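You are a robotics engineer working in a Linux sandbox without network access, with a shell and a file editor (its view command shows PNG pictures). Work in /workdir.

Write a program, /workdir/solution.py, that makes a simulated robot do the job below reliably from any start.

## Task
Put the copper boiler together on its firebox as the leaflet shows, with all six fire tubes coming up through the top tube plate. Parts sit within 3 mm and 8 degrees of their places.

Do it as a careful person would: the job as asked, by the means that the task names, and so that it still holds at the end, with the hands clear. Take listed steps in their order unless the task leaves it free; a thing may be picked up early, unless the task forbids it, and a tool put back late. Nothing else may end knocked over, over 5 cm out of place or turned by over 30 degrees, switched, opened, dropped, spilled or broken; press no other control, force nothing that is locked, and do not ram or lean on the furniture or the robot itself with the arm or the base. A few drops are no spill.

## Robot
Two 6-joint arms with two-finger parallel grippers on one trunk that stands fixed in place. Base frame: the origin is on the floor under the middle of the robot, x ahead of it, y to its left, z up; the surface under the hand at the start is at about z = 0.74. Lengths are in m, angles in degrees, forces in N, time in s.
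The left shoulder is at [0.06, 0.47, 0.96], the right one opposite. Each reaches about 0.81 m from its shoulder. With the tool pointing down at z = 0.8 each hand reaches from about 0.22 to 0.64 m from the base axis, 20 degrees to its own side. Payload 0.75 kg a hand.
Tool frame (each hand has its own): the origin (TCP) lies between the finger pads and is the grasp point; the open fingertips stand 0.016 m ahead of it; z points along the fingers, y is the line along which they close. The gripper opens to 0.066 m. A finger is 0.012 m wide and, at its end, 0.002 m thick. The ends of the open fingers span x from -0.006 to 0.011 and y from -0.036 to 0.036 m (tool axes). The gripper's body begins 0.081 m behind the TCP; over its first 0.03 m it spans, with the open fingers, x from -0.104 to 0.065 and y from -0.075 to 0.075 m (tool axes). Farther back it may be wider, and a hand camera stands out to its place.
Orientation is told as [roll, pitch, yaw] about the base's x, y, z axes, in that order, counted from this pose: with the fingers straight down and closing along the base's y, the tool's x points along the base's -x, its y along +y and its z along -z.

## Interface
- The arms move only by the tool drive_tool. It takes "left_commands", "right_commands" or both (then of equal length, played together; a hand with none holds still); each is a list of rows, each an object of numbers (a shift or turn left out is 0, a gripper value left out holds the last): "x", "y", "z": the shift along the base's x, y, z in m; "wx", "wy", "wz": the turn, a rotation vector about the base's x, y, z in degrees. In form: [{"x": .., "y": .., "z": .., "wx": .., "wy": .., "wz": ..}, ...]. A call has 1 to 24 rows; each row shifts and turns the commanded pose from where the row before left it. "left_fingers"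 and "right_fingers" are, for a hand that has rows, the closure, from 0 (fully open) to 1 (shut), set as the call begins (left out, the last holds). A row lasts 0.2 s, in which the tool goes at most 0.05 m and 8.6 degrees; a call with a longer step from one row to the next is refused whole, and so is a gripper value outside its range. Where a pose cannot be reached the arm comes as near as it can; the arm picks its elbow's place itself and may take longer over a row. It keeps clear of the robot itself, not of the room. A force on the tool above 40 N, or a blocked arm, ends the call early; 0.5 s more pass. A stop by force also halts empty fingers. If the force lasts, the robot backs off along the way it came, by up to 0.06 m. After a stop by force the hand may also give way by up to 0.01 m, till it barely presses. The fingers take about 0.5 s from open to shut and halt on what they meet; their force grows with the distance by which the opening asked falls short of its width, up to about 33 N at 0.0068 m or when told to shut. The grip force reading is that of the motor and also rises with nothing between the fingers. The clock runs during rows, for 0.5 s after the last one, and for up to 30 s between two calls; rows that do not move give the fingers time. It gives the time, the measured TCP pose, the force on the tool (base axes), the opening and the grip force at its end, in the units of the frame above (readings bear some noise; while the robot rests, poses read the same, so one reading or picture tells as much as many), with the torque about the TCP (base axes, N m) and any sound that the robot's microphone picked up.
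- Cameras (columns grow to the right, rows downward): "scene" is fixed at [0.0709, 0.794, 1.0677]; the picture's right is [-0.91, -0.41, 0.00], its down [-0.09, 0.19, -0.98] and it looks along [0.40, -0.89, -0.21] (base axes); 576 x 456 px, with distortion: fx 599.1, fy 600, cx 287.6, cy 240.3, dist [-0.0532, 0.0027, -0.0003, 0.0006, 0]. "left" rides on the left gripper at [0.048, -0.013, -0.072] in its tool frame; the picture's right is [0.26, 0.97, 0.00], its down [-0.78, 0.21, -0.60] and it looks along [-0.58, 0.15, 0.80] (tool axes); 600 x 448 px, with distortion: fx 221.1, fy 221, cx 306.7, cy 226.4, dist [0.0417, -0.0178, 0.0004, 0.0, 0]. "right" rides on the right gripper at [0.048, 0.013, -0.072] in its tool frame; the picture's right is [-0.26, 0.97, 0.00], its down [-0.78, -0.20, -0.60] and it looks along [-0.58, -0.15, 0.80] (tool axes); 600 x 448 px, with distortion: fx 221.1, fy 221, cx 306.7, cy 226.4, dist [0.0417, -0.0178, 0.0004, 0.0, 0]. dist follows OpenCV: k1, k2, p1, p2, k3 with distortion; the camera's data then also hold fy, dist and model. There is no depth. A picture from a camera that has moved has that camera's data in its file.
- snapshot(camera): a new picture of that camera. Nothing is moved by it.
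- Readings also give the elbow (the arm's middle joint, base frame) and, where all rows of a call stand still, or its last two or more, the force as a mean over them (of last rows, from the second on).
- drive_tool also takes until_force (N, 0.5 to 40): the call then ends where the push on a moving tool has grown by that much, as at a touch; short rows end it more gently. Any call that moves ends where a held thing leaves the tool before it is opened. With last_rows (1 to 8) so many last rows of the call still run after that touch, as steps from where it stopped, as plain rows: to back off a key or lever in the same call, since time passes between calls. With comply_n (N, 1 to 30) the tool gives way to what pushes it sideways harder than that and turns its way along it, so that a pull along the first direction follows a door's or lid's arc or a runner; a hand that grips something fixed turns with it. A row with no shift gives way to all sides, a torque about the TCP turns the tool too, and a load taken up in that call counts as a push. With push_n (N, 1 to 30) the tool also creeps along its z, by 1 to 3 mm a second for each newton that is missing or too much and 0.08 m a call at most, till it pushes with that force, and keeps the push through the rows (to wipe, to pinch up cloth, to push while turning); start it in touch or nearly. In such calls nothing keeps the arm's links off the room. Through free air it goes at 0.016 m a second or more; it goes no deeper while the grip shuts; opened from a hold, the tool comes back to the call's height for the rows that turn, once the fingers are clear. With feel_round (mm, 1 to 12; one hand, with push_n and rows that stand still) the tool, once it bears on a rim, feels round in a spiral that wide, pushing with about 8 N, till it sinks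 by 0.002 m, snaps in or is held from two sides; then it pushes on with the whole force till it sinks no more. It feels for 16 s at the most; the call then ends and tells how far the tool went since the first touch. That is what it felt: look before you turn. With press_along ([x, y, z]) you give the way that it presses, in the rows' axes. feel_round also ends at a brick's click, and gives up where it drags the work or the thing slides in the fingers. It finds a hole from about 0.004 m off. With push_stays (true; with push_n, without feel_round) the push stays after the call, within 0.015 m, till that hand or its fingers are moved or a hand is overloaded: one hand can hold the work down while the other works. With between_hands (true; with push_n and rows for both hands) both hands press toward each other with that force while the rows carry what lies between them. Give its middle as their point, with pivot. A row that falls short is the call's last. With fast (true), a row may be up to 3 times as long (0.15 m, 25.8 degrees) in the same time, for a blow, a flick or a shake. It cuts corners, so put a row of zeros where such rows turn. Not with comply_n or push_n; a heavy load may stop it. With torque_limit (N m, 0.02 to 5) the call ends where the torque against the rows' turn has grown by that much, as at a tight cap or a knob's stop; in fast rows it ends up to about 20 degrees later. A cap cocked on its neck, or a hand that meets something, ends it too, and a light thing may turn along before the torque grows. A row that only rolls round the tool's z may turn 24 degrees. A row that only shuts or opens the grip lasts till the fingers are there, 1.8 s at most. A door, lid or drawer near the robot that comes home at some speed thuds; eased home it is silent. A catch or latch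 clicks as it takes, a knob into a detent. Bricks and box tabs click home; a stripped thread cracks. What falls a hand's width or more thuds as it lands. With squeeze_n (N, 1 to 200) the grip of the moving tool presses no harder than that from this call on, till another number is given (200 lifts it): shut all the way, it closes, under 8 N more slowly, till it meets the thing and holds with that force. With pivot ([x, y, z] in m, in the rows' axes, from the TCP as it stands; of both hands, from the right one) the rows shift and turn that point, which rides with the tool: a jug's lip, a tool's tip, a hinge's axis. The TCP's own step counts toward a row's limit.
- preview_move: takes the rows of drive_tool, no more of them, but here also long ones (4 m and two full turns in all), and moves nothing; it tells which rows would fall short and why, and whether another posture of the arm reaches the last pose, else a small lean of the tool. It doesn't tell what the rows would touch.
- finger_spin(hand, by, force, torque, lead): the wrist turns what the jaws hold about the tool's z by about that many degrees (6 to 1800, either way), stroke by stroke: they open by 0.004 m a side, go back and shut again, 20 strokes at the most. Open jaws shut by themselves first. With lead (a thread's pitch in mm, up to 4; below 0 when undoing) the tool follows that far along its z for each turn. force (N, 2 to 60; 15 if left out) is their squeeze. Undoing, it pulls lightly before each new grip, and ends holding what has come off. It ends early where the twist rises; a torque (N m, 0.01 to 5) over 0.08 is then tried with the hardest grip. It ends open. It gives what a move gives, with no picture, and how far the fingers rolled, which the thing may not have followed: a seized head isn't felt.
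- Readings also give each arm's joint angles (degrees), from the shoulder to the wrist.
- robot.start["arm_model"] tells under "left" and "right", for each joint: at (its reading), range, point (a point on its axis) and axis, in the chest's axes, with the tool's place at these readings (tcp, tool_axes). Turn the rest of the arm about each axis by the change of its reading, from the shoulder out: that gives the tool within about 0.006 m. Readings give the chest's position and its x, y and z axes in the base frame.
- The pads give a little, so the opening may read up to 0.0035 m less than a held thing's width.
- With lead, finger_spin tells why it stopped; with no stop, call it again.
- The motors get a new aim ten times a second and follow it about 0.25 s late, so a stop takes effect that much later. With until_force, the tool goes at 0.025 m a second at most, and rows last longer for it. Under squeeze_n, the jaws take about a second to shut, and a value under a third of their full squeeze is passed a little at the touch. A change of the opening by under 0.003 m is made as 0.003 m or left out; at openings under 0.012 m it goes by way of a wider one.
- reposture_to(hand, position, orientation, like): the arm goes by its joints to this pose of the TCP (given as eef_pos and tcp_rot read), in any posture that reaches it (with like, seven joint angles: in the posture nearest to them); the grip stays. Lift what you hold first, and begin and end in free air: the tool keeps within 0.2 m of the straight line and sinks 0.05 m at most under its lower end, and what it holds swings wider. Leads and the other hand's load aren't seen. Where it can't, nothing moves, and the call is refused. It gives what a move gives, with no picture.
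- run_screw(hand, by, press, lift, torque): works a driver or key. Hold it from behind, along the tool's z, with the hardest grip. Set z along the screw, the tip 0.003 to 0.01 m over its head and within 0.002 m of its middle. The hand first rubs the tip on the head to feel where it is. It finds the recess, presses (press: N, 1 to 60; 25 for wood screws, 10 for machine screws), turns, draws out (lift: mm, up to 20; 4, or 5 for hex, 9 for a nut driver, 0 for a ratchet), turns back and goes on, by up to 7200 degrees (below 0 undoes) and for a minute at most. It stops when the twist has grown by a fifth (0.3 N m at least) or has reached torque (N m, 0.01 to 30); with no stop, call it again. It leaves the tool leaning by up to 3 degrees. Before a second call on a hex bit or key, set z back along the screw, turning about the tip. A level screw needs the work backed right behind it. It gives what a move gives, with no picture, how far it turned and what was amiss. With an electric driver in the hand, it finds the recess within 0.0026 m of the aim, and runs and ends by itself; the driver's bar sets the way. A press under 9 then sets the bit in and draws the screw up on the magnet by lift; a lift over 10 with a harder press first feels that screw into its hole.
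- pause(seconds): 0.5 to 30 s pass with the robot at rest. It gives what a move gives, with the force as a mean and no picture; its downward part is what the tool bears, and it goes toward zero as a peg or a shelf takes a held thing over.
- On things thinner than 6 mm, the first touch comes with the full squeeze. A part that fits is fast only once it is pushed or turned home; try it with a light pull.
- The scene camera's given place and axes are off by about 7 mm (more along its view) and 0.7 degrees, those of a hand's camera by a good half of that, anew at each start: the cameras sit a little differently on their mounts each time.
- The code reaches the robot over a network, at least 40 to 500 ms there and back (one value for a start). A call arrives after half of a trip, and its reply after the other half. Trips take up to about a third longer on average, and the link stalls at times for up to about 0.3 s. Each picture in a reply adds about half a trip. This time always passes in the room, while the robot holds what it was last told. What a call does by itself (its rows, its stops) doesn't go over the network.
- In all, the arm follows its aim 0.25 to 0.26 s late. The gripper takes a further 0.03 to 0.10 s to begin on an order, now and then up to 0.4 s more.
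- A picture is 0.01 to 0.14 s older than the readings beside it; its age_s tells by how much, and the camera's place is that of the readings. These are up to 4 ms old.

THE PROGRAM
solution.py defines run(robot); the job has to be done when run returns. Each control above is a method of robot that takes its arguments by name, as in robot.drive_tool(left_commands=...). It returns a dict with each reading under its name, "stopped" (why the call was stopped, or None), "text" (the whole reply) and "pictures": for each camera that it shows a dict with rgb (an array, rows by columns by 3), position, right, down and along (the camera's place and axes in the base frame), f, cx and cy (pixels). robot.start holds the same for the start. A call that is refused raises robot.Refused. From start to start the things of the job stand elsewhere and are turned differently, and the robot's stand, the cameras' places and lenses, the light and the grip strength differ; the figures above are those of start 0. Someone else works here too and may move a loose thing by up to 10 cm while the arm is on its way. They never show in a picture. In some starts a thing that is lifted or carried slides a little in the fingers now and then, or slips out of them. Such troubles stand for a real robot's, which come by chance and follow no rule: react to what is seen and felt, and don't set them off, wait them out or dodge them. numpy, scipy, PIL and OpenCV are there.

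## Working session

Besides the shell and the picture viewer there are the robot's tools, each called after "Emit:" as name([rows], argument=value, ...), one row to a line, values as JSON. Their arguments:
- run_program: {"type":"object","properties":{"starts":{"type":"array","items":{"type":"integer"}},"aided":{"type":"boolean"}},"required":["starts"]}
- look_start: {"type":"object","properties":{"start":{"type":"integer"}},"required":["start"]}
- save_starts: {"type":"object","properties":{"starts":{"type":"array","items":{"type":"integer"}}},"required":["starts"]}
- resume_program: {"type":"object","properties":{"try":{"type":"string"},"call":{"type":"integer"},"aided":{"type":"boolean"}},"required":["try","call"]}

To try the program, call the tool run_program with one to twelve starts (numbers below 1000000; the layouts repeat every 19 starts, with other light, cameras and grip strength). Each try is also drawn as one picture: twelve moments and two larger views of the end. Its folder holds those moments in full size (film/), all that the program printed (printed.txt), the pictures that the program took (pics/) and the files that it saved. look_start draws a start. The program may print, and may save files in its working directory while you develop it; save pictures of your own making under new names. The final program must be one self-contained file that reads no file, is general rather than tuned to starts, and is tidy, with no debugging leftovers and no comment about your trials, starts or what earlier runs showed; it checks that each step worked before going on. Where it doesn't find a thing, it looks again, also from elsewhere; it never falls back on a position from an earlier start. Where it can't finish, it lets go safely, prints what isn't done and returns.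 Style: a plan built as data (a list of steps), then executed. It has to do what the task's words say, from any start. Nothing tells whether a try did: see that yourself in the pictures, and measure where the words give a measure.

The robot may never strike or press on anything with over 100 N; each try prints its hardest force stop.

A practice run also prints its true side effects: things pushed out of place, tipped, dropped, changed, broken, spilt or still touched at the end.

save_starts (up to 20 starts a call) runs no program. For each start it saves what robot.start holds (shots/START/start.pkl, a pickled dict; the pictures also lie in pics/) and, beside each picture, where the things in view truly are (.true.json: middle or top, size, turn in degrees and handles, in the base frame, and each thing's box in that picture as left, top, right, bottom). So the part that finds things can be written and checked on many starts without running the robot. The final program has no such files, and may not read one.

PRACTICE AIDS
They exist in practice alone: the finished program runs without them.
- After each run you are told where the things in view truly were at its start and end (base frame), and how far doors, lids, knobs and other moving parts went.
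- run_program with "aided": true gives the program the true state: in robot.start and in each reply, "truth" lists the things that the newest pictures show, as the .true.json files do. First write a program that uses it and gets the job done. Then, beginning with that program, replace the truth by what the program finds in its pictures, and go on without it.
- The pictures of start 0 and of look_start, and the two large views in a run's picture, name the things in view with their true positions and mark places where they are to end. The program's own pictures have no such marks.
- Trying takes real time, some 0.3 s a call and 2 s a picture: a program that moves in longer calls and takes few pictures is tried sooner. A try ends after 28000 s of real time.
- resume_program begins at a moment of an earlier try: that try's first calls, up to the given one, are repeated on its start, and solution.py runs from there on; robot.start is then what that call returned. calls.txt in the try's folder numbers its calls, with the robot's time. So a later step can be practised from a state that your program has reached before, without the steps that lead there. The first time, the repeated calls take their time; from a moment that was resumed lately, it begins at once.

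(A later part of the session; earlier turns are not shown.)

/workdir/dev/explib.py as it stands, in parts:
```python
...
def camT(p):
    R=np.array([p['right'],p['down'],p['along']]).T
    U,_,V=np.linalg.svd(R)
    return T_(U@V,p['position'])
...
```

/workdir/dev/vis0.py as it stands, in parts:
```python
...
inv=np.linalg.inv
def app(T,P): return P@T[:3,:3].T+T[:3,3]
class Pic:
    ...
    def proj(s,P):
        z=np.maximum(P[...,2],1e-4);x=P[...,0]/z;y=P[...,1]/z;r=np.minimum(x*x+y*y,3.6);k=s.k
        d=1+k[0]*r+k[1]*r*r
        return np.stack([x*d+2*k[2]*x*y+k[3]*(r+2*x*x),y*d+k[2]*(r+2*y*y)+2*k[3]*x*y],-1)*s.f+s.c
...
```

```bash
cd /workdir; cat dev/explib.py; cat dev/vis0.py
```

```text
import numpy as np, pickle
from scipy.spatial.transform import Rotation as Rot
R0=np.diag([-1.,1,-1])
def rv(w): return Rot.from_rotvec(w).as_matrix()
def lg(R): return Rot.from_matrix(R).as_rotvec()
def T_(R,p):
    T=np.eye(4);T[:3,:3]=R;T[:3,3]=p;return T
def pose(r,h):
    return T_(Rot.from_euler('xyz',r[h+'_tcp_rot'],degrees=True).as_matrix()@R0,r[h+'_eef_pos'])
IDX=[0,1,3,4,5,6]
class Kin:
    def __init__(s,start,h):
        m=start['arm_model'][h]
        s.q0=np.radians(np.array(m['at'])[IDX]); s.lim=np.radians(np.array(m['range'])[IDX])
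        s.pt=np.array(m['point'])[IDX]+[0,0,0.96]; s.ax=np.array(m['axis'])[IDX]; s.ax/=np.linalg.norm(s.ax,axis=1)[:,None]
        s.T0=T_(Rot.from_matrix(np.array(m['tool_axes']).T).as_matrix(),np.array(m['tcp'])+[0,0,0.96])
    def fk(s,q,jac=False):
        T=np.eye(4);P=[];A=[]
        for i in range(6):
            P.append(T[:3,:3]@s.pt[i]+T[:3,3]);A.append(T[:3,:3]@s.ax[i])
            R=rv(s.ax[i]*(q[i]-s.q0[i]));T=T@T_(R,s.pt[i]-R@s.pt[i])
        T=T@s.T0
        if not jac: return T
        A=np.array(A);P=np.array(P)
        return T,np.vstack([np.cross(A,T[:3,3]-P).T,A.T])
    def ik(s,T,q):
        q=np.array(q,float)
        for _ in range(60):
            F,J=s.fk(q,True)
            e=np.r_[T[:3,3]-F[:3,3],lg(T[:3,:3]@F[:3,:3].T)]
            if np.abs(e).max()<1e-6: break
            d=np.linalg.solve(J.T@J+1e-6*np.eye(6),J.T@e)
            q+=d*min(1,0.3/np.abs(d).max())
        return q,np.abs(e).max()
def tilted(h,p,tilt,daz=0,roll=0):
    sh=np.array([0.06,0.47 if h=='left' else -0.47])
    az=np.arctan2(p[1]-sh[1],p[0]-sh[0])+np.radians(daz)
    return T_(rv([0,0,az])@rv([0,-np.radians(tilt),0])@R0@rv([0,0,np.radians(roll)]),p)
class X:
    def __init__(s,robot):
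        s.robot=robot;s.r=robot.start;s.log=[]
        s.cmd={h:pose(s.r,h) for h in ('left','right')}
        s.kin={h:Kin(s.r,h) for h in s.cmd}
        s.log.append(dict(tag='start',r=s.r,cmd=dict(s.cmd)))
    def go(s,h,T,tag='',still=0,step=0.025,**k):
        d=T[:3,3]-s.cmd[h][:3,3];w=np.degrees(lg(T[:3,:3]@s.cmd[h][:3,:3].T))
        n=int(max(1,np.ceil(np.linalg.norm(d)/step),np.ceil(np.linalg.norm(w)/6)))
        n=min(n,24-still)
        rows=[dict(zip(['x','y','z','wx','wy','wz'],map(float,np.r_[d,w]/n)))]*n+[dict(x=0.)]*still
        s.r=s.robot.drive_tool(**{h+'_commands':rows},**k)
        s.cmd[h]=T
        for l in s.r['text'].split('\n'):
            if 'reach' in l or 'stop' in l or 'sound' in l or 'short' in l: print(tag,l)
        s.log.append(dict(tag=tag,h=h,r=s.r,cmd=dict(s.cmd)))
        return s.r
    def shift(s,h,d,tag='',**k):
        T=s.cmd[h].copy();T[:3,3]+=d
        return s.go(h,T,tag,**k)
    def snap(s,c,tag=''):
        r=s.robot.snapshot(camera=c)
        s.log.append(dict(tag=tag,cam=c,pic=r['pictures'][c],r=s.r,truth=r.get('truth'),cmd=dict(s.cmd)))
        return r['pictures'][c]
    def save(s): pickle.dump(s.log,open('log.pkl','wb'))
def mount(h):
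    s=1 if h=='left' else -1
    return s
def camT(p):
    R=np.array([p['right'],p['down'],p['along']]).T
    U,_,V=np.linalg.svd(R)
    return T_(U@V,p['position'])
class Y(X):
    def __init__(s,robot):
        X.__init__(s,robot)
        s.up={h:np.radians([0.3,0.7,0.5,0.4,0.4,0.3]) for h in s.cmd}
        s.dn={h:-np.radians([0.3,1.6,0.7,0.4,0.4,0.3]) for h in s.cmd}
        s.mnt={h:np.linalg.inv(pose(s.r,h))@camT(s.r['pictures'][h]) for h in s.cmd}
    def q(s,h):
        k=s.kin[h];q0=np.radians(np.array(s.r[h+'_joint angles'])[IDX]);T=pose(s.r,h)
        F,J=k.fk(q0,True)
        e=np.r_[T[:3,3]-F[:3,3],lg(T[:3,:3]@F[:3,:3].T)]
        W=np.r_[[1/1e-4]*3,[1/7e-4]*3]
        return q0+np.linalg.lstsq(np.vstack([J*W[:,None],np.eye(6)/6e-4]),np.r_[e*W,np.zeros(6)],rcond=None)[0]
    def rows(s,h,Ts,tag,**k):
        rows=[];C=s.cmd[h]
        for T in Ts:
            d=T[:3,3]-C[:3,3];w=np.degrees(lg(T[:3,:3]@C[:3,:3].T))
            n=int(max(1,np.ceil(np.linalg.norm(d)/0.045),np.ceil(np.linalg.norm(w)/8)))
            rows+=[dict(zip(['x','y','z','wx','wy','wz'],map(float,np.r_[d,w]/n)))]*n;C=T
        s.r=s.robot.drive_tool(**{h+'_commands':rows},**k);s.cmd[h]=C
        for l in s.r['text'].split('\n'):
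            if 'reach' in l or 'stop' in l or 'sound' in l or 'short' in l: print(tag,l)
    def home(s,h,T):
        rpy=Rot.from_matrix(T[:3,:3]@R0).as_euler('xyz',degrees=True)
        s.r=s.robot.reposture_to(hand=h,position=list(map(float,T[:3,3])),orientation=list(map(float,rpy)));s.cmd[h]=T
        s.log.append(dict(tag='home',h=h,r=s.r,cmd=dict(s.cmd)))
    def move(s,h,T,tag='',step=0.025,hold=2,**kw):
        k=s.kin[h];q0=s.q(h);A=k.fk(q0)
        d=T[:3,3]-A[:3,3];w=lg(T[:3,:3]@A[:3,:3].T)
        n=int(min(18,max(1,np.ceil(np.linalg.norm(d)/step),np.ceil(np.degrees(np.linalg.norm(w))/5))))
        q=q0;Ts=[];mid=(s.up[h]+s.dn[h])/2
        for i in range(1,n+1):
            qn,e=k.ik(T_(rv(w*i/n)@A[:3,:3],A[:3,3]+d*i/n),q)
            if e>1e-3: print('IK fail',tag,e); return
            dq=qn-q;q=qn
            lag=np.where(dq>5e-4,s.up[h],np.where(dq<-5e-4,s.dn[h],mid))
            Ts.append(k.fk(q+lag))
        Ts+=[Ts[-1]]*hold+[k.fk(q+mid)]
        s.rows(h,Ts,tag,**kw)
        q1=s.q(h);err=q-q1
        s.log.append(dict(tag=tag,h=h,r=s.r,cmd=dict(s.cmd),q0=q0,qt=q,q1=q1,lag=lag,dq=dq,mid=mid,T=T,n=n))
        s.up[h]=s.up[h]+np.where(dq>5e-4,0.7*np.clip(err,-0.01,0.01),0)
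        s.dn[h]=s.dn[h]+np.where(dq<-5e-4,0.7*np.clip(err,-0.01,0.01),0)
        return pose(s.r,h)[:3,3]-T[:3,3]
    def view(s,h,tgt,dist,tilt,px=(306,150),daz=0):
        T=tilted(h,tgt,tilt,daz);C=T@s.mnt[h]
        ray=C[:3,:3]@np.array([(px[0]-306.7)/221,(px[1]-226.4)/221,1]);ray/=np.linalg.norm(ray)
        T[:3,3]+=np.array(tgt)-ray*dist-C[:3,3]
        return T
import numpy as np, cv2
from explib import rv, lg, T_, camT, pose
inv=np.linalg.inv
def app(T,P): return P@T[:3,:3].T+T[:3,3]
class Pic:
    def __init__(s,p):
        s.p=p;s.f=np.array([p['f'],p['fy']]);s.c=np.array([p['cx'],p['cy']]);s.k=p['dist']
        s.rgb=cv2.GaussianBlur(p['rgb'].astype(np.float32),(0,0),0.6)
        s.h,s.w=s.rgb.shape[:2]
    def proj(s,P):
        z=np.maximum(P[...,2],1e-4);x=P[...,0]/z;y=P[...,1]/z;r=np.minimum(x*x+y*y,3.6);k=s.k
        d=1+k[0]*r+k[1]*r*r
        return np.stack([x*d+2*k[2]*x*y+k[3]*(r+2*x*x),y*d+k[2]*(r+2*y*y)+2*k[3]*x*y],-1)*s.f+s.c
    def ray(s,u):
        u=np.atleast_2d(u).astype(float);P=np.c_[(u-s.c)/s.f,np.ones(len(u))]
        for _ in range(20): P[:,:2]+=(u-s.proj(P))/s.f
        return P/np.linalg.norm(P,axis=1)[:,None]
    def at(s,u,img=None):
        u=u.astype(np.float32)
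        return cv2.remap(s.rgb if img is None else img,u[...,0],u[...,1],cv2.INTER_LINEAR,borderMode=cv2.BORDER_REPLICATE)
# edge primitives: (type, kind, params)
def samples(edges,eye,n=1.0):
    X=[];Tn=[];O=[];K=[]
    for j,(ty,kind,a) in enumerate(edges):
        if ty=='ring':
            cx,cy,r,z,out=a[:5];m=int(a[5]*n)
            t=np.arange(m)*2*np.pi/m;e=np.c_[np.cos(t),np.sin(t),0*t]
            x=e*r+[cx,cy,z];tn=np.c_[-e[:,1],e[:,0],0*t];o=e*out[0]+[0,0,out[1]]
        elif ty=='limb':
            cx,cy,r0,z0,r1,z1,m=a;m=int(m*n)
            d=np.hypot(eye[0]-cx,eye[1]-cy);az=np.arctan2(eye[1]-cy,eye[0]-cx)
            c=np.clip((r0+(r1-r0)/(z1-z0)*(eye[2]-z0))/d,-1,1);f=(np.arange(m)+.5)/m
            x=[];tn=[];o=[]
            for sg in (1,-1):
                t=az+sg*np.arccos(c);e=np.array([np.cos(t),np.sin(t),0])
                p0=e*r0+[cx,cy,z0];p1=e*r1+[cx,cy,z1]
                x.append(p0+f[:,None]*(p1-p0));tn.append(np.tile((p1-p0)/np.linalg.norm(p1-p0),(m,1)));o.append(np.tile(e,(m,1)))
            x,tn,o=map(np.vstack,(x,tn,o))
        else:
            p0,p1,o,m=a;p0=np.array(p0);p1=np.array(p1);m=int(m*n);f=(np.arange(m)+.5)/m
            x=p0+f[:,None]*(p1-p0);tn=np.tile((p1-p0)/np.linalg.norm(p1-p0),(m,1));o=np.tile(o,(m,1))
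        X.append(x);Tn.append(tn);O.append(o);K.append(np.full(len(x),j))
    return np.vstack(X),np.vstack(Tn),np.vstack(O).astype(float),np.concatenate(K)
def hit(solids,eye,P):
    """first hit parameter t along eye->P (inf if none)"""
    D=P-eye;best=np.full(len(P),np.inf)
    with np.errstate(all='ignore'):
      for ty,a in solids:
        if ty=='box':
            t0=(np.array(a[0])-eye)/D;t1=(np.array(a[1])-eye)/D
            lo=np.minimum(t0,t1).max(1);hi=np.maximum(t0,t1).min(1)
            best=np.where((lo<hi)&(lo>0),np.minimum(best,lo),best)
        else:
            cx,cy,prof=a;e=eye-[cx,cy,0]
            for (r0,z0),(r1,z1) in zip(prof[:-1],prof[1:]):
                if abs(z1-z0)<1e-9:
                    t=(z0-e[2])/D[:,2];r=np.hypot(e[0]+t*D[:,0],e[1]+t*D[:,1])
                    best=np.where((t>0)&(r>=min(r0,r1))&(r<=max(r0,r1)),np.minimum(best,t),best)
                else:
                    k=(r1-r0)/(z1-z0);re=r0+k*(e[2]-z0)
                    A=D[:,0]**2+D[:,1]**2-(k*D[:,2])**2;B=e[0]*D[:,0]+e[1]*D[:,1]-re*k*D[:,2];C=e[0]**2+e[1]**2-re**2
                    q=np.sqrt(B*B-A*C)
                    for t in ((-B-q)/A,(-B+q)/A):
                        z=e[2]+t*D[:,2]
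                        best=np.where((t>0)&(z>=min(z0,z1))&(z<=max(z0,z1)),np.minimum(best,t),best)
    return best
KW={'copper':np.array([1,-1,0])/0.3,'hole':np.ones(3)/3/0.45,'black':-np.ones(3)/3/0.4,'blue':np.array([-1,0,1])/0.2,'brass':np.array([0,1,-1])/0.5,'wood':np.array([1,0,-1])/0.2}
def first(solids,eye,P):
    t=np.array([hit([(a,b)],eye,P) for a,m,b in solids]);j=t.argmin(0);t=t.min(0)
    return t,np.where(np.isfinite(t),np.array([m for a,m,b in solids])[j],'')
def visible(edges,solids,eye,X,Tn,O,K):
    v=X-eye;n=np.cross(v,Tn);n/=np.linalg.norm(n,axis=1)[:,None]
    n*=np.sign((n*O).sum(1))[:,None]
    d=np.linalg.norm(v,axis=1);kind=np.array([e[1] for e in edges])[K]
    e=(d*0.006)[:,None]
    tout,mout=first(solids,eye,X+n*e);tin,min_=first(solids,eye,X-n*e)
    ok=np.where(kind=='hole',((tin-1)*d>-0.004)&((tout-1)*d>-0.004),(min_==kind)&(mout!=kind)&((tout-1)*d>-0.004)&((tin-1)*d>-0.012))
    return ok,n
def visible_old(edges,solids,eye,X,Tn,O,K):
    v=X-eye;n=np.cross(v,Tn);n/=np.linalg.norm(n,axis=1)[:,None]
    sg=np.sign((n*O).sum(1));n*=sg[:,None]
    d=np.linalg.norm(v,axis=1)
    hole=np.array([e[1]=='hole' for e in edges])[K]
    tout=hit(solids,eye,X+n*0.0006);tin=hit(solids,eye,X-n*0.0003)
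    ok=np.where(hole,(hit(solids,eye,X)-1)*d>-0.002,((tout-1)*d>0.0002)&((tin-1)*d>-0.006))
    return ok,n
def search(pic,u,nn,W,L):
    s=np.arange(-L-3,L+3.01,0.5);tt=np.c_[-nn[:,1],nn[:,0]]
    g=u[:,None,:]+s[None,:,None]*nn[:,None,:]
    I=sum(pic.at(g+tt[:,None,:]*k) for k in (-1,0,1))/3
    l=np.log(I+8)
    G=np.linalg.norm(I[:,7:-5]-I[:,5:-7],axis=2)
    sc=np.clip(((l[:,2:-10]-l[:,10:-2])*W[:,None,:]).sum(2),0,1)
    s=s[6:-6]
    pk=np.zeros_like(G,bool);pk[:,1:-1]=(G[:,1:-1]>=G[:,:-2])&(G[:,1:-1]>G[:,2:])
    val=pk*sc*np.exp(-0.5*(s/(0.6*L))**2)*G**0.5
    j=np.clip(val.argmax(1),1,len(s)-2);i=np.arange(len(u))
    a,b,c=G[i,j-1],G[i,j],G[i,j+1]
    off=s[j]+0.25*np.clip((a-c)/np.minimum(a-2*b+c,-1e-6),-1,1)
    return off,sc[i,j]*pk[i,j]
def prep(pic,M,edges,solids,mask=None):
    eye=inv(M)[:3,3]
    X,Tn,O,K=samples(edges,eye);ok,n=visible(edges,solids,eye,X,Tn,O,K)
    Pc=app(M,X);u=pic.proj(Pc);t=pic.proj(app(M,X+Tn*1e-4))-u;o=pic.proj(app(M,X+n*1e-4))-u
    nn=np.c_[-t[:,1],t[:,0]];nn/=np.linalg.norm(nn,axis=1)[:,None]+1e-12;nn*=np.sign((nn*o).sum(1))[:,None]
    ok&=(Pc[:,2]>0.02)&(u[:,0]>4)&(u[:,1]>4)&(u[:,0]<pic.w-5)&(u[:,1]<pic.h-5)
    if mask is not None: ok&=mask[np.clip(u[:,1].astype(int),0,pic.h-1),np.clip(u[:,0].astype(int),0,pic.w-1)]==0
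    W=np.array([KW[e[1]] for e in edges])[K]
    idx=np.flatnonzero(ok)
    return X[idx],u[idx],nn[idx],W[idx],K[idx],idx
def twist(x,c=np.zeros(3)):
    R=rv(x[3:]);return T_(R,x[:3]+c-R@c)
def coarse(pic,M,edges,solids,mask=None,R=30):
    X,u,nn,W,K,_=prep(pic,M,edges,solids,mask)
    l=np.log(pic.rgb+8);best=(-1,)
    g=np.arange(-R,R+1,2.);S=np.stack(np.meshgrid(g,g),-1).reshape(-1,2)
    c=M[:3,3]/np.linalg.norm(M[:3,3])
    for ro in np.radians([-4,-2,0,2,4]):
        uu=pic.proj(app(T_(rv(c*ro),[0,0,0])@M,X))
        p=uu[None]+S[:,None]
        sc=np.clip(((pic.at(p-2*nn,l)-pic.at(p+2*nn,l))*W).sum(2),0,1).mean(1)
        if sc.max()>best[0]: best=(sc.max(),ro,S[sc.argmax()])
    u0=pic.proj(M[:3,3]);r=pic.ray(u0+best[2])[0]
    return T_(rv(np.cross(c,r))@rv(c*best[1]),[0,0,0])@M,best[0]
def refine(pic,M,edges,solids,mask=None,Ls=(8,6,4,3,2,2)):
    for L in Ls:
        X,u,nn,W,K,idx=prep(pic,M,edges,solids,mask)
        off,w=search(pic,u,nn,W,L);m=u+nn*off[:,None]
        for it in range(3):
            f=lambda M_:((pic.proj(app(M_,X))-m)*nn).sum(1)
            r=f(M);J=np.array([(f(M@twist(e*1e-5))-r)/1e-5 for e in np.eye(6)]).T
            ww=w/(1+(r/(0.25*L))**2)
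            H=J.T@(J*ww[:,None])+np.diag([1e4]*3+[100]*3)
            M=M@twist(-np.linalg.solve(H,J.T@(ww*r)))
    r=((pic.proj(app(M,X))-m)*nn).sum(1)
    return M,dict(X=X,m=m,nn=nn,w=w,r=r,K=K,idx=idx,u=pic.proj(app(M,X)),H=H)
def draw(pic,fits,box=None,S=3):
    im=cv2.resize(pic.p['rgb'][:,:,::-1],None,fx=S,fy=S,interpolation=cv2.INTER_CUBIC)
    for d in fits:
        for u,w,r in zip(d['u'],d['w'],d['r']):
            cv2.circle(im,tuple(((u+0.5)*S*8-4).astype(int)),8,(0,255,0) if w>0.3 and abs(r)<1 else (255,0,255),-1,cv2.LINE_AA,3)
    if box is not None: im=im[box[1]*S:box[3]*S,box[0]*S:box[2]*S]
    return im

def box(kind,lo,hi,step=0.005):
    lo=np.array(lo,float);hi=np.array(hi,float);E=[];c=(lo+hi)/2;h=(hi-lo)/2
    for a in range(3):
        for s1 in (1,-1):
            for s2 in (1,-1):
                o=np.zeros(3);o[(a+1)%3]=s1;o[(a+2)%3]=s2;t=np.eye(3)[a]*(h[a]-0.002)
                E.append(('line',kind,(c+o*h-t,c+o*h+t,o,step[a])))
    return E
def bundle(items,model,g,free,rounds=4,Ls=(3,2,2,2),verbose=True):
    """items: dicts with pic,M,mk ; model(g,item)->E,S"""
    g=dict(g)
    for L in Ls:
        A=np.zeros((len(free),)*2);b=np.zeros(len(free));rs=[]
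        for o in items:
            E,S=model(g,o);pic=o['pic']
            o['M'],d=refine(pic,o['M'],E,S,o['mk'],(L+1,L));o['d']=d;M=o['M'];eye=inv(M)[:3,3]
            f=lambda M_,X:((pic.proj(app(M_,X))-d['m'])*d['nn']).sum(1)
            r=d['r'];Jp=np.array([(f(M@twist(e*1e-5),d['X'])-r)/1e-5 for e in np.eye(6)]).T
            X0=samples(E,eye)[0][d['idx']];Jg=[]
            for k in free:
                g2=dict(g);g2[k]+=0.01
                Jg.append((f(M,d['X']+samples(model(g2,o)[0],eye)[0][d['idx']]-X0)-r)/0.01)
            Jg=np.array(Jg).T;w=d['w']/(1+(r/(0.3*L))**2)
            Hp=Jp.T@(Jp*w[:,None])+np.diag([1e2]*3+[1]*3);B=Jp.T@(Jg*w[:,None])
            A+=Jg.T@(Jg*w[:,None])-B.T@np.linalg.solve(Hp,B);b+=Jg.T@(w*r)-B.T@np.linalg.solve(Hp,Jp.T@(w*r))
            rs.append(((d['w']>0.3)&(abs(r)<0.7)).mean())
        dx=-np.linalg.solve(A+0.5*np.eye(len(free)),b)
        for k,v in zip(free,dx): g[k]+=1.3*v
        if verbose: print('inl %.3f'%np.mean(rs),' '.join('%s=%.2f'%(k,g[k]) for k in free))
    return g
```

```bash
cd /workdir; cat dev/g1.py dev/e2.py dev/f2.py dev/a4.py; cat shots/4/pics/*scene*.true.json | head -c 3000
```

```text
from vis0 import *
G0=dict(bx=55,by=60,bh=10,kr=33,kh=45,kr2=33,kh2=45,cr=27,ch=69,hr=18.7,hs=5.2,hz=69.5,tr=4.5,tz=88.5,ty=135,tx=-30,tp=34,rx=50,ry=12,rh=20,cr2=27,ox=0,oy=0)
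def station(g,o=None,tubes=True):
    g={k:v/1000 for k,v in g.items()}
    bx,by,bh=g['bx'],g['by'],g['bh']
    S=[('box','blue',([-bx,-by,0],[bx,by,bh])),('rev','black',(0,0,[(g['kr'],bh),(g['kr2'],g['kh']),(g['cr'],g['kh'])])),('rev','copper',(0,0,[(g['cr'],g['kh']),(g['cr'],g['ch']),(g['cr']-0.001,0.07),(0,0.07)])),('box','door',([-0.043,-0.016,0.012],[-0.028,0.016,0.04]))]
    E=box('blue',[-bx+g['ox'],-by+g['oy'],0],[bx+g['ox'],by+g['oy'],bh],(20,20,2))
    E.append(('limb','black',(0,0,g['kr'],bh,g['kr2'],g['kh'],6)))
    E.append(('ring','black',(0,0,g['kr'],bh,(1,-1),50)))
    E.append(('ring','black',(0,0,g['kr2'],g['kh'],(1,1),50)))
    E.append(('limb','copper',(0,0,g['cr'],g['kh']+0.005,g['cr'],g['ch'],6)))
    E.append(('ring','copper',(0,0,g['cr'],g['ch'],(1,1),60)))
    E.append(('ring','copper',(0,0,g['cr2'],g['kh2'],(1,-1),40)))
    for i in range(6):
        a=np.radians(30+60*i);E.append(('ring','hole',(g['hr']*np.cos(a),g['hr']*np.sin(a),g['hs'],g['hz'],(-1,0),14)))
    for sy in (1,-1):
        lo,hi=[g['tx']-g['rx'],sy*g['ty']-g['ry'],0],[g['tx']+g['rx'],sy*g['ty']+g['ry'],g['rh']]
        E+=box('wood',lo,hi,(16,4,3));S.append(('box','wood',(lo,hi)))
        for i in (-1,0,1):
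          if tubes:
            x,y=g['tx']+i*g['tp'],sy*g['ty']
            E.append(('limb','copper',(x,y,g['tr'],0.024,g['tr'],g['tz']-0.003,8)))
            E.append(('ring','copper',(x,y,g['tr'],g['tz'],(1,1),12)))
            S.append(('rev','copper',(x,y,[(g['tr'],0.02),(g['tr'],g['tz']),(0,g['tz'])])))
    return E,S
def openmask(h):
    m=np.zeros((448,600),np.uint8)
    P=[[(0,300),(222,196),(240,220),(190,448),(0,448)],[(383,155),(600,165),(600,448),(515,448),(383,188)]]
    for p in P:
        p=np.array(p)
        if h=='left': p[:,0]=613-p[:,0];p[:,0][p[:,0]==13]=0
        cv2.fillPoly(m,[p],1)
    return cv2.dilate(m,np.ones((25,25),np.uint8))
if __name__=='__main__':
    import pickle,sys
    out=pickle.load(open('fits0.pkl','rb'))
    for o in out: o['pic']=Pic(o['e']['pic']);o['mk']=openmask(o['e']['cam'])
    g=dict(G0)
    for o in out: o['M'],_=refine(o['pic'],o['M'],*station(g),o['mk'])
    free=[k for k in g if k not in('ty','tp','hz')]
    g=bundle(out,station,g,free,Ls=(6,5,4,3,3,2,2,2))
    print({k:round(float(v),2) for k,v in g.items()})
    pickle.dump((g,[{k:v for k,v in o.items() if k not in('pic',)} for o in out]),open('fits1.pkl','wb'))
    cv2.imwrite('../v/a.png',np.vstack([draw(out[i]['pic'],[out[i]['d']],(0,0,600,230)) for i in (1,30)]))
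def run(robot):
    x=Y(robot);rng=np.random.default_rng(1)
    tr={t['name']:np.array(t['centre']) for t in robot.start['truth']}
    fb=tr['boiler firebox']+[0,0,0.035]
    park={'left':tilted('left',[0.30,0.27,1.0],15),'right':tilted('right',[0.30,-0.27,1.0],15)}
    for h in park: x.home(h,park[h])
    for h in ('right','left'):
        n=0
        while n<14:
            T=x.view(h,fb,rng.uniform(0.11,0.26),rng.uniform(0,38),(rng.uniform(230,380),rng.uniform(70,170)),rng.uniform(-15,15))
            q,e=x.kin[h].ik(T,x.q(h))
            if e>1e-4 or T[2,3]<0.885 or q[2]<0.5 or q[4]<0.25: continue
            n+=1
            for i in range(4):
                e=x.move(h,T,'v%d'%i)
            x.snap(h,'fb')
            if n%4==0:
                for j in range(3):
                    T=T.copy();T[:3,3]+=rng.normal(0,0.003,3)
                    for i in range(3): x.move(h,T,'f%d'%i)
                    x.snap(h,'fine')
        x.move(h,park[h],'park')
    for h,nm in (('right','top tube plate'),('right','black smoke hood'),('left','copper boiler shell'),('left','brass topped funnel pipe')):
        for dist,tilt,daz,py in ((0.2,10,0,150),(0.13,5,-30,150),(0.13,20,0,150),(0.14,35,30,170)):
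            T=x.view(h,tr[nm],dist+(0.03 if h=='left' else 0),tilt,(306,py),daz)
            T[2,3]=max(T[2,3],0.875 if h=='left' else 0.83)
            x.move(h,T,'v0');x.move(h,T,'v1')
            x.snap(h,nm)
        T=T.copy();T[2,3]=0.95;x.move(h,T,'up')
    x.save()
from vis0 import *
import pickle
from scipy.optimize import least_squares
np.set_printoptions(precision=2,suppress=True,linewidth=220,sign=' ',floatmode='fixed')
g0=dict(bx=1.5,by=0.,tz=12.5,cx=-10.,cy=5.,ox=13.5,oy=0.,kx=22.,ky=20.)
def fing(g,o):
    X=[];Tn=[];O=[]
    for s in (1,-1):
        for p0,p1,out,n,a,b in (((g0['ox'],0,g['tz']),(g0['bx'],0,g['tz']),(0,-1,1),6,.25,.75),((g['bx'],g['by'],13),(g['cx'],g['cy'],-50),(-1,-1,0),24,.05,1),((g['ox'],g['oy'],13),(g['kx'],g['ky'],-30),(1,1,0),24,.05,.95)):
            p0=np.array(p0)*[1,s,1]/1000+[0,s*o/2,0];p1=np.array(p1)*[1,s,1]/1000+[0,s*o/2,0]
            f=np.linspace(a,b,n)[:,None];X.append(p0+f*(p1-p0));Tn.append(np.tile(p1-p0,(n,1)));O.append(np.tile(np.array(out)*[1,s,1],(n,1)))
    return np.vstack(X),np.vstack(Tn),np.vstack(O)
def lines(pic,M,X,Tn,O):
    u=pic.proj(app(M,X));t=pic.proj(app(M,X+Tn*1e-3))-u;o=pic.proj(app(M,X+O*1e-4))-u
    nn=np.c_[-t[:,1],t[:,0]];nn/=np.linalg.norm(nn,axis=1)[:,None];nn*=np.sign((nn*o).sum(1))[:,None]
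    return u,nn,(u[:,0]>6)&(u[:,0]<594)&(u[:,1]<442)
groups=[]
L=pickle.load(open('../runs/006_start6/log.pkl','rb'));st=L[0]['r']
for h in ('left','right'):
    groups.append(dict(m=inv(pose(st,h))@camT(st['pictures'][h]),pics=[(Pic(e['pic']),e['r'][h+'_opening']) for e in L if 'pic' in e and e['cam']==h and e['r'][h+'_opening']>0.03],x=np.zeros(6)))
for s in range(19):
    st=pickle.load(open(f'../shots/{s}/start.pkl','rb'))
    for h in ('left','right'):
        groups.append(dict(m=inv(pose(st,h))@camT(st['pictures'][h]),pics=[(Pic(st['pictures'][h]),0.066)],x=np.zeros(6)))
print(np.array([G['m'][:3,3] for G in groups[:8]])*1000)
W=np.tile(KW['black'],(108,1))
def Mof(G,x): return inv(twist(x,G['m'][:3,3])@G['m'])
gg=np.arange(-8,8.1,1)/1000;grid=np.stack(np.meshgrid(gg,gg,gg),-1).reshape(-1,3)
def init(G,g):
    pic,o=G['pics'][0];X,Tn,O=fing(g,o);u,nn,ok=lines(pic,inv(G['m']),X,Tn,O);l=np.log(pic.rgb+8)
    p=pic.proj(app(inv(G['m']),X[None]-grid[:,None]))
    sc=np.clip(((pic.at(p-3*nn,l)-pic.at(p+3*nn,l))*W).sum(2),0,1).mean(1)
    G['x']=np.r_[grid[sc.argmax()],0,0,0]
keys=list(g0);g=dict(g0)
def solve(groups,Ls):
  global g
  for Lr in Ls:
    obs=[]
    for i,G in enumerate(groups):
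        for pic,o in G['pics']:
            X,Tn,O=fing(g,o);u,nn,ok=lines(pic,Mof(G,G['x']),X,Tn,O);off,w=search(pic,u,nn,W,Lr)
            obs.append((i,pic,o,u+nn*off[:,None],nn,w*ok))
    def res(z):
        g2=dict(zip(keys,z[:len(keys)]));r=[];cache={}
        for i,pic,o,m,nn,w in obs:
            if o not in cache: cache[o]=fing(g2,o)[0]
            r.append(((pic.proj(app(Mof(groups[i],z[len(keys)+6*i:][:6]/1000),cache[o]))-m)*nn).sum(1)*w/(0.2*Lr))
        return np.r_[np.concatenate(r),(z[len(keys):].reshape(-1,6)/[2.5,2.5,2.5,5,5,5]).ravel(),(z[:len(keys)]-[g0[k] for k in keys])/20]
    z=np.r_[[g[k] for k in keys],np.concatenate([G['x']*1000 for G in groups])]
    s=least_squares(res,z,loss='soft_l1',max_nfev=25,x_scale=1.0);g=dict(zip(keys,s.x))
    for i,G in enumerate(groups): G['x']=s.x[len(keys)+6*i:][:6]/1000
    print(Lr,{k:round(float(v),2) for k,v in g.items()},np.median(abs(s.fun))*0.2*Lr)
for G in groups[:2]: init(G,g)
solve(groups[:2],(14,10,8,4,2))
for G in groups[2:]: init(G,g)
solve(groups,(8,4,2))
X=np.array([G['x'] for G in groups]);print(X[:2]*1000,X.mean(0)*1000,X.std(0)*1000,X[::2].mean(0)*1000,X[1::2].mean(0)*1000)
G=groups[1];ims=[]
for pic,o in G['pics'][:3:2]:
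    X,Tn,O=fing(g,o);u,nn,ok=lines(pic,Mof(G,G['x']),X,Tn,O);off,w=search(pic,u,nn,W,2)
    ims.append(draw(pic,[dict(u=u,w=w,r=off*2)],(0,140,600,448),2))
cv2.imwrite('../v/a.png',np.vstack(ims))
pickle.dump([G['x'] for G in groups[:2]],open('mount6.pkl','wb'))
from explib import *
np.set_printoptions(precision=2,suppress=True,linewidth=200,sign=' ',floatmode='fixed')
def fk(q,s):
    Rz=lambda a:rv([0,0,a]);Ry=lambda a:rv([0,a,0])
    R=Rz(s*q[0])@Ry(q[1]);p=np.array([0.06,-s*0.47,0.96])+R@[0.05955,0,0.3];R=R@Ry(q[2]);p=p+R@[0,0,0.3];R=R@Rz(s*q[3])@Ry(q[4])@Rz(s*q[5])
    return T_(R,p+R@[0,0,0.2])
for run in ('005_start4','005_start9'):
  L=pickle.load(open('../runs/'+run+'/log.pkl','rb'))
  for h,s in (('right',1),('left',-1)):
    E=[e for e in L if 'qt' in e and e['h']==h]
    d=[]
    for e in E:
        q=np.radians(np.array(e['r'][h+'_joint angles'])[IDX]);D=np.linalg.inv(fk(q,s))@pose(e['r'],h);d.append(np.r_[D[:3,3]*1000,np.degrees(lg(D[:3,:3]))])
    print(run,h,'model',np.mean(d,0),np.std(d,0))
    k=Kin(L[0]['r'],h)
    for j in range(6):
        out=''
        for sg in (1,-1):
            S=[e for e in E if sg*(e['q1']-e['q0'])[j]>np.radians(0.25) and sg*e['dq'][j]>5e-4]
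            lag=np.degrees([(e['lag']+e['qt']-e['q1'])[j] for e in S]);big=np.array([e['n']>1 for e in S])*1.
            if j==1: x=np.array([0.306*np.sin(e['q1'][1]+0.196)+0.6*0.3*np.sin(e['q1'][1]+e['q1'][2]) for e in S])
            elif j==2: x=np.array([np.sin(e['q1'][1]+e['q1'][2]) for e in S])
            elif j==4: x=np.array([np.sin(e['q1'][1]+e['q1'][2]+e['q1'][4]) for e in S])
            else: x=np.array([e['q1'][j] for e in S])
            A=np.c_[np.ones(len(S)),x-x.mean(),big];c=np.linalg.lstsq(A,lag,rcond=None)[0]
            out+=' | %+d n=%d mean %.2f sd %.2f  c=%s x0=%.2f res %.2f'%(sg,len(S),lag.mean(),lag.std(),c,x.mean(),(lag-A@c).std())
        print('  j',j,out)
{"time_s": 0.0, "things": [{"name": "copper fire tube", "centre": [0.371, 0.052, 0.795], "size": [0.009, 0.009, 0.085], "yaw": -90.0, "tilt": 0, "foot_top_z": [0.753, 0.838], "box": [230, 206, 236, 245]}, {"name": "copper fire tube", "centre": [0.371, -0.218, 0.795], "size": [0.009, 0.009, 0.085], "yaw": -90.0, "tilt": 0, "foot_top_z": [0.753, 0.838], "box": [305, 272, 312, 319]}, {"name": "copper fire tube", "centre": [0.405, 0.052, 0.795], "size": [0.009, 0.009, 0.085], "yaw": -90.0, "tilt": 0, "foot_top_z": [0.753, 0.838], "box": [248, 203, 254, 241]}, {"name": "copper fire tube", "centre": [0.405, -0.218, 0.795], "size": [0.009, 0.009, 0.085], "yaw": -90.0, "tilt": 0, "foot_top_z": [0.753, 0.838], "box": [327, 266, 334, 313]}, {"name": "copper fire tube", "centre": [0.439, 0.052, 0.795], "size": [0.009, 0.009, 0.085], "yaw": -90.0, "tilt": 0, "foot_top_z": [0.753, 0.838], "box": [265, 199, 271, 238]}, {"name": "copper fire tube", "centre": [0.439, -0.218, 0.795], "size": [0.009, 0.009, 0.085], "yaw": -90.0, "tilt": 0, "foot_top_z": [0.753, 0.838], "box": [347, 261, 355, 307]}, {"name":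 "copper boiler shell", "centre": [0.503, 0.209, 0.794], "size": [0.06, 0.06, 0.09], "yaw": 94.0, "tilt": 0, "foot_top_z": [0.749, 0.839], "box": [248, 166, 278, 217]}, {"name": "top tube plate", "centre": [0.343, -0.395, 0.762], "size": [0.06, 0.06, 0.026], "yaw": -39.0, "tilt": 0, "foot_top_z": [0.749, 0.775], "box": [336, 389, 390, 429]}, {"name": "black smoke hood", "centre": [0.464, -0.382, 0.769], "size": [0.06, 0.06, 0.04], "yaw": 165.0, "tilt": 0, "foot_top_z": [0.749, 0.789], "box": [414, 345, 464, 391]}, {"name": "brass topped funnel pipe", "centre": [0.395, 0.177, 0.781], "size": [0.027, 0.027, 0.065], "yaw": 70.0, "tilt": 0, "foot_top_z": [0.749, 0.814], "box": [212, 193, 227, 229]}, {"name": "boiler firebox", "centre": [0.435, -0.083, 0.784], "size": [0.12, 0.11, 0.07], "yaw": -90.0, "tilt": 0, "foot_top_z": [0.749, 0.819], "box": [256, 232, 348, 303]}, {"name": "boiler kit board", "centre": [0.385, -0.083, 0.754], "size": [0.64, 0.29, 0.029], "yaw": -90.0, "tilt": 0, "foot_top_z": [0.74, 0.769], "box": [136, 210, 489, 453]}, {"name": "boiler leaflet", "centre": [0.648, -0.134, 0.873], "size": [0.42, 0.193, 0.265], "yaw": -90.0, "tilt": 0, "foot_top_z": [0.74, 1.005], "box": [316, 88, 582, 345]}]}
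```

View /workdir/start0/pics/000_scene.png

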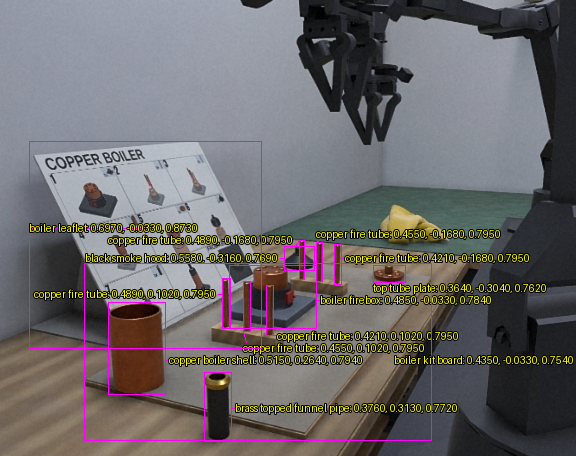

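```bash
cd /workdir/dev; cat > c1.py <<'EOF'
from vis0 import *
import pickle
for run in ('005_start4','005_start9'):
    L=pickle.load(open('../runs/'+run+'/log.pkl','rb'))
    rows=[]
    for nm in ('top tube plate','black smoke hood','copper boiler shell','brass topped funnel pipe'):
        ims=[]
        for e in L:
            if e['tag']==nm and 'pic' in e:
                t=[t for t in (e['truth'] or []) if t['name']==nm]
                if not t: print('no',nm); continue
                b=t[0]['box'];c=((b[0]+b[2])//2,(b[1]+b[3])//2);r=int(max(b[2]-b[0],b[3]-b[1])*0.6)+4
                im=cv2.getRectSubPix(e['pic']['rgb'],(2*r,2*r),c)
                ims.append(cv2.resize(im[:,:,::-1],(330,330),interpolation=cv2.INTER_CUBIC))
        rows.append(np.hstack(ims+[ims[0]*0]*(4-len(ims))))
    im=np.vstack(rows)
    im=(255*(im/255.)**0.7).astype(np.uint8)
    cv2.imwrite('../v/%s.png'%('a' if run.endswith('4') else 'b'),im)
EOF
python3 c1.py
```

```text
Traceback (most recent call last):
  File "/workdir/dev/c1.py", line 12, in <module>
    b=t[0]['box'];c=((b[0]+b[2])//2,(b[1]+b[3])//2);r=int(max(b[2]-b[0],b[3]-b[1])*0.6)+4
      ~~~~^^^^^^^
KeyError: 'box'
```

View /workdir/v/a.png

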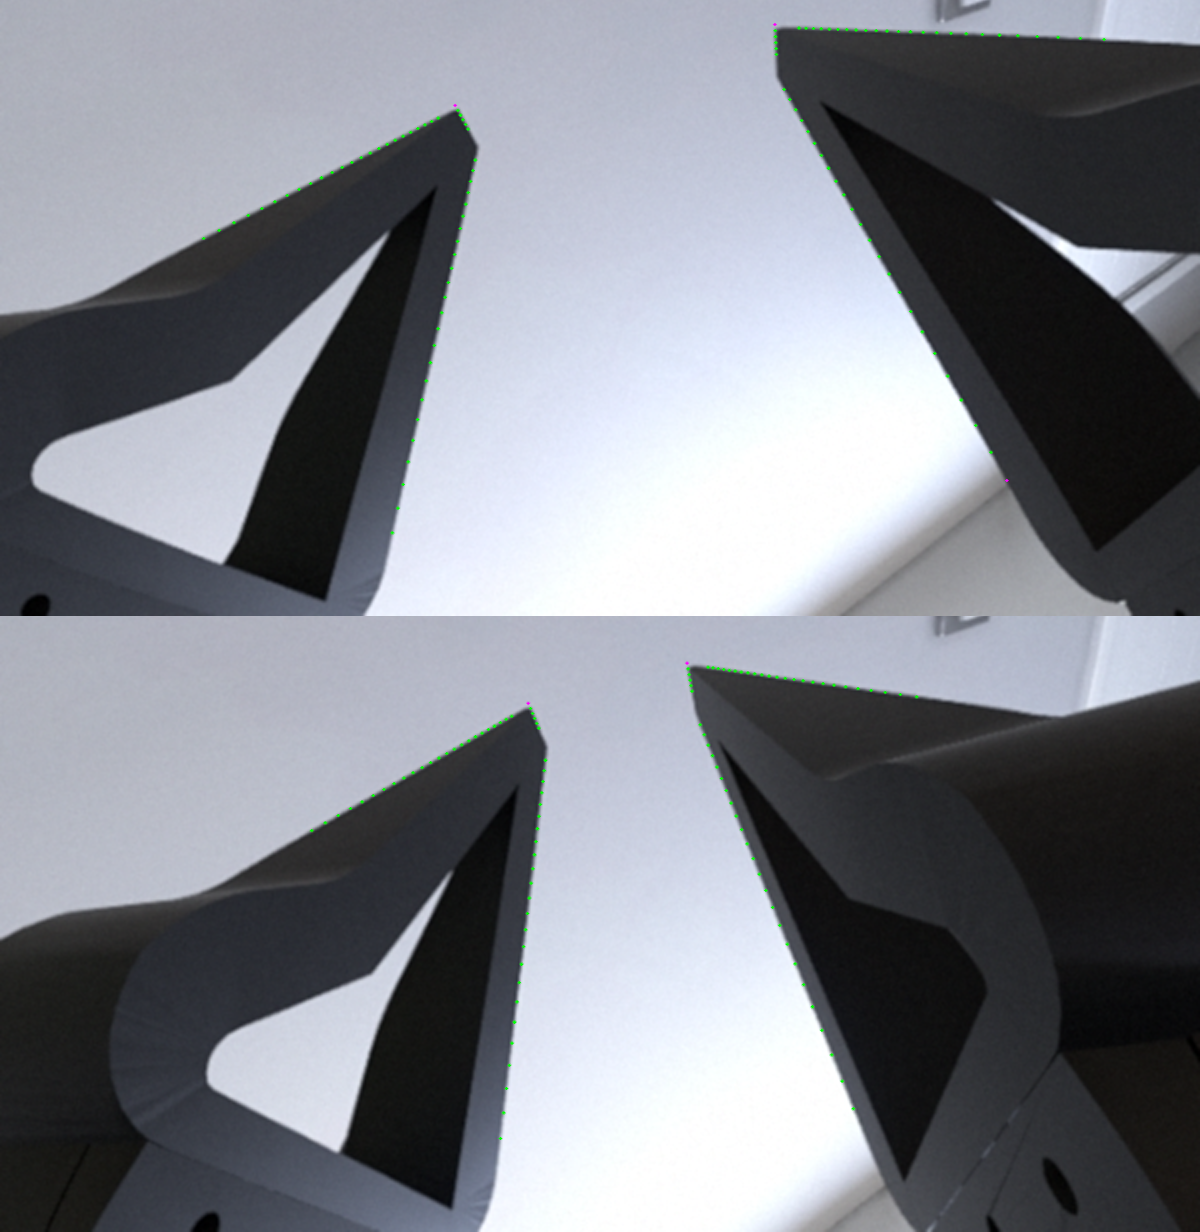

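```bash
cd /workdir/dev; cat > c1.py <<'EOF'
from vis0 import *
import pickle
for run in ('005_start4','005_start9'):
    L=pickle.load(open('../runs/'+run+'/log.pkl','rb'))
    tr={t['name']:t for t in L[0]['r']['truth']}
    rows=[]
    for nm in ('top tube plate','black smoke hood','copper boiler shell','brass topped funnel pipe'):
        ims=[]
        for e in L:
            if e['tag']==nm and 'pic' in e:
                pic=Pic(e['pic']);P=app(inv(camT(e['pic'])),np.array([tr[nm]['centre']]))
                c=pic.proj(P)[0];r=int(221*0.058/np.linalg.norm(P))
                im=cv2.getRectSubPix(e['pic']['rgb'],(2*r,2*r),tuple(map(float,c)))
                ims.append(cv2.resize(im[:,:,::-1],(300,300),interpolation=cv2.INTER_CUBIC))
        rows.append(np.hstack(ims+[ims[0]*0]*(4-len(ims))))
    im=np.vstack(rows)
    im=(255*(im/255.)**0.7).astype(np.uint8)
    cv2.imwrite('../v/%s.png'%('a' if run.endswith('4') else 'b'),im)
print(L[0]['r']['truth'][0])
EOF
python3 c1.py
```

```text
{'name': 'copper fire tube', 'centre': [0.321, 0.102, 0.795], 'size': [0.009, 0.009, 0.085], 'yaw': -90.0, 'tilt': 0, 'foot_top_z': [0.753, 0.838]}
```

View /workdir/v/a.png

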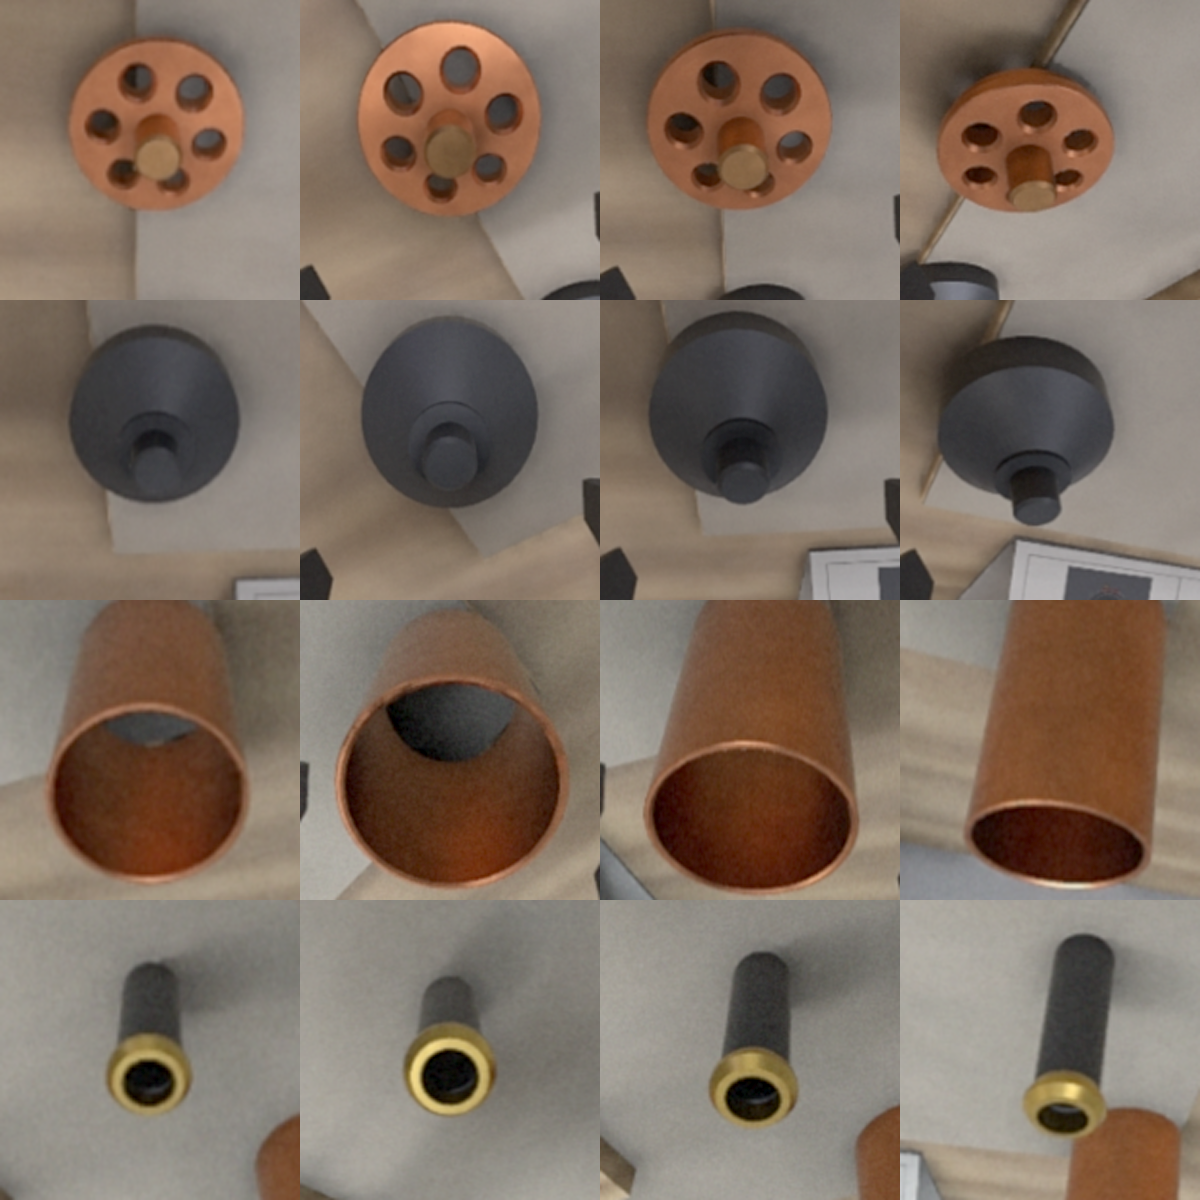

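```bash
cd /workdir/dev; cat > c2.py <<'EOF'
from vis0 import *
import pickle,json
ims=[]
for s in range(19):
    st=pickle.load(open(f'../shots/{s}/start.pkl','rb'))
    ims.append(cv2.resize(st['pictures']['right']['rgb'][:,:,::-1],(300,224),interpolation=cv2.INTER_AREA))
    if s%4==0: print(st['chest position'],st['arm_model']['left']['point'][1],st['arm_model']['right']['point'][1],st['left_eef_pos'],st['right_eef_pos'])
p=st['pictures']['right'];print({k:v for k,v in p.items() if k!='rgb'})
ims.append(ims[0]*0)
cv2.imwrite('../v/a.png',np.vstack([np.hstack(ims[i:i+4]) for i in range(0,20,4)]))
EOF
python3 c2.py
```

```text
[-0.0001, 0.0, 0.96] [0.06, 0.47, 0.0] [0.06, -0.47, 0.0] [0.3032, 0.1828, 1.0835] [0.3417, -0.0923, 1.0333]
[0.0, 0.0, 0.96] [0.06, 0.47, 0.0] [0.06, -0.47, 0.0] [0.3408, 0.0976, 0.9761] [0.3738, -0.1862, 0.9761]
[0.0, 0.0, 0.9601] [0.06, 0.47, 0.0] [0.06, -0.47, 0.0] [0.282, 0.0683, 1.0595] [0.2617, -0.1248, 1.091]
[-0.0, 0.0001, 0.96] [0.06, 0.47, 0.0] [0.06, -0.47, 0.0] [0.3447, 0.0835, 1.0305] [0.4217, -0.2896, 1.007]
[-0.0002, 0.0002, 0.9599] [0.06, 0.47, 0.0] [0.06, -0.47, 0.0] [0.3388, 0.2462, 1.0187] [0.3439, -0.0816, 0.9745]
{'position': array([ 0.2381, -0.0345,  1.1401]), 'right': array([ 0.2544,  0.967 , -0.0142]), 'down': array([ 0.7801, -0.1965,  0.5939]), 'along': array([ 0.5716, -0.1622, -0.8044]), 'f': 221.1, 'cx': 306.7, 'cy': 226.4, 'fy': 221.0, 'dist': array([ 0.0417, -0.0178,  0.0004,  0.    ,  0.    ]), 'model': 'radial', 'age_s': 0.043}
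```

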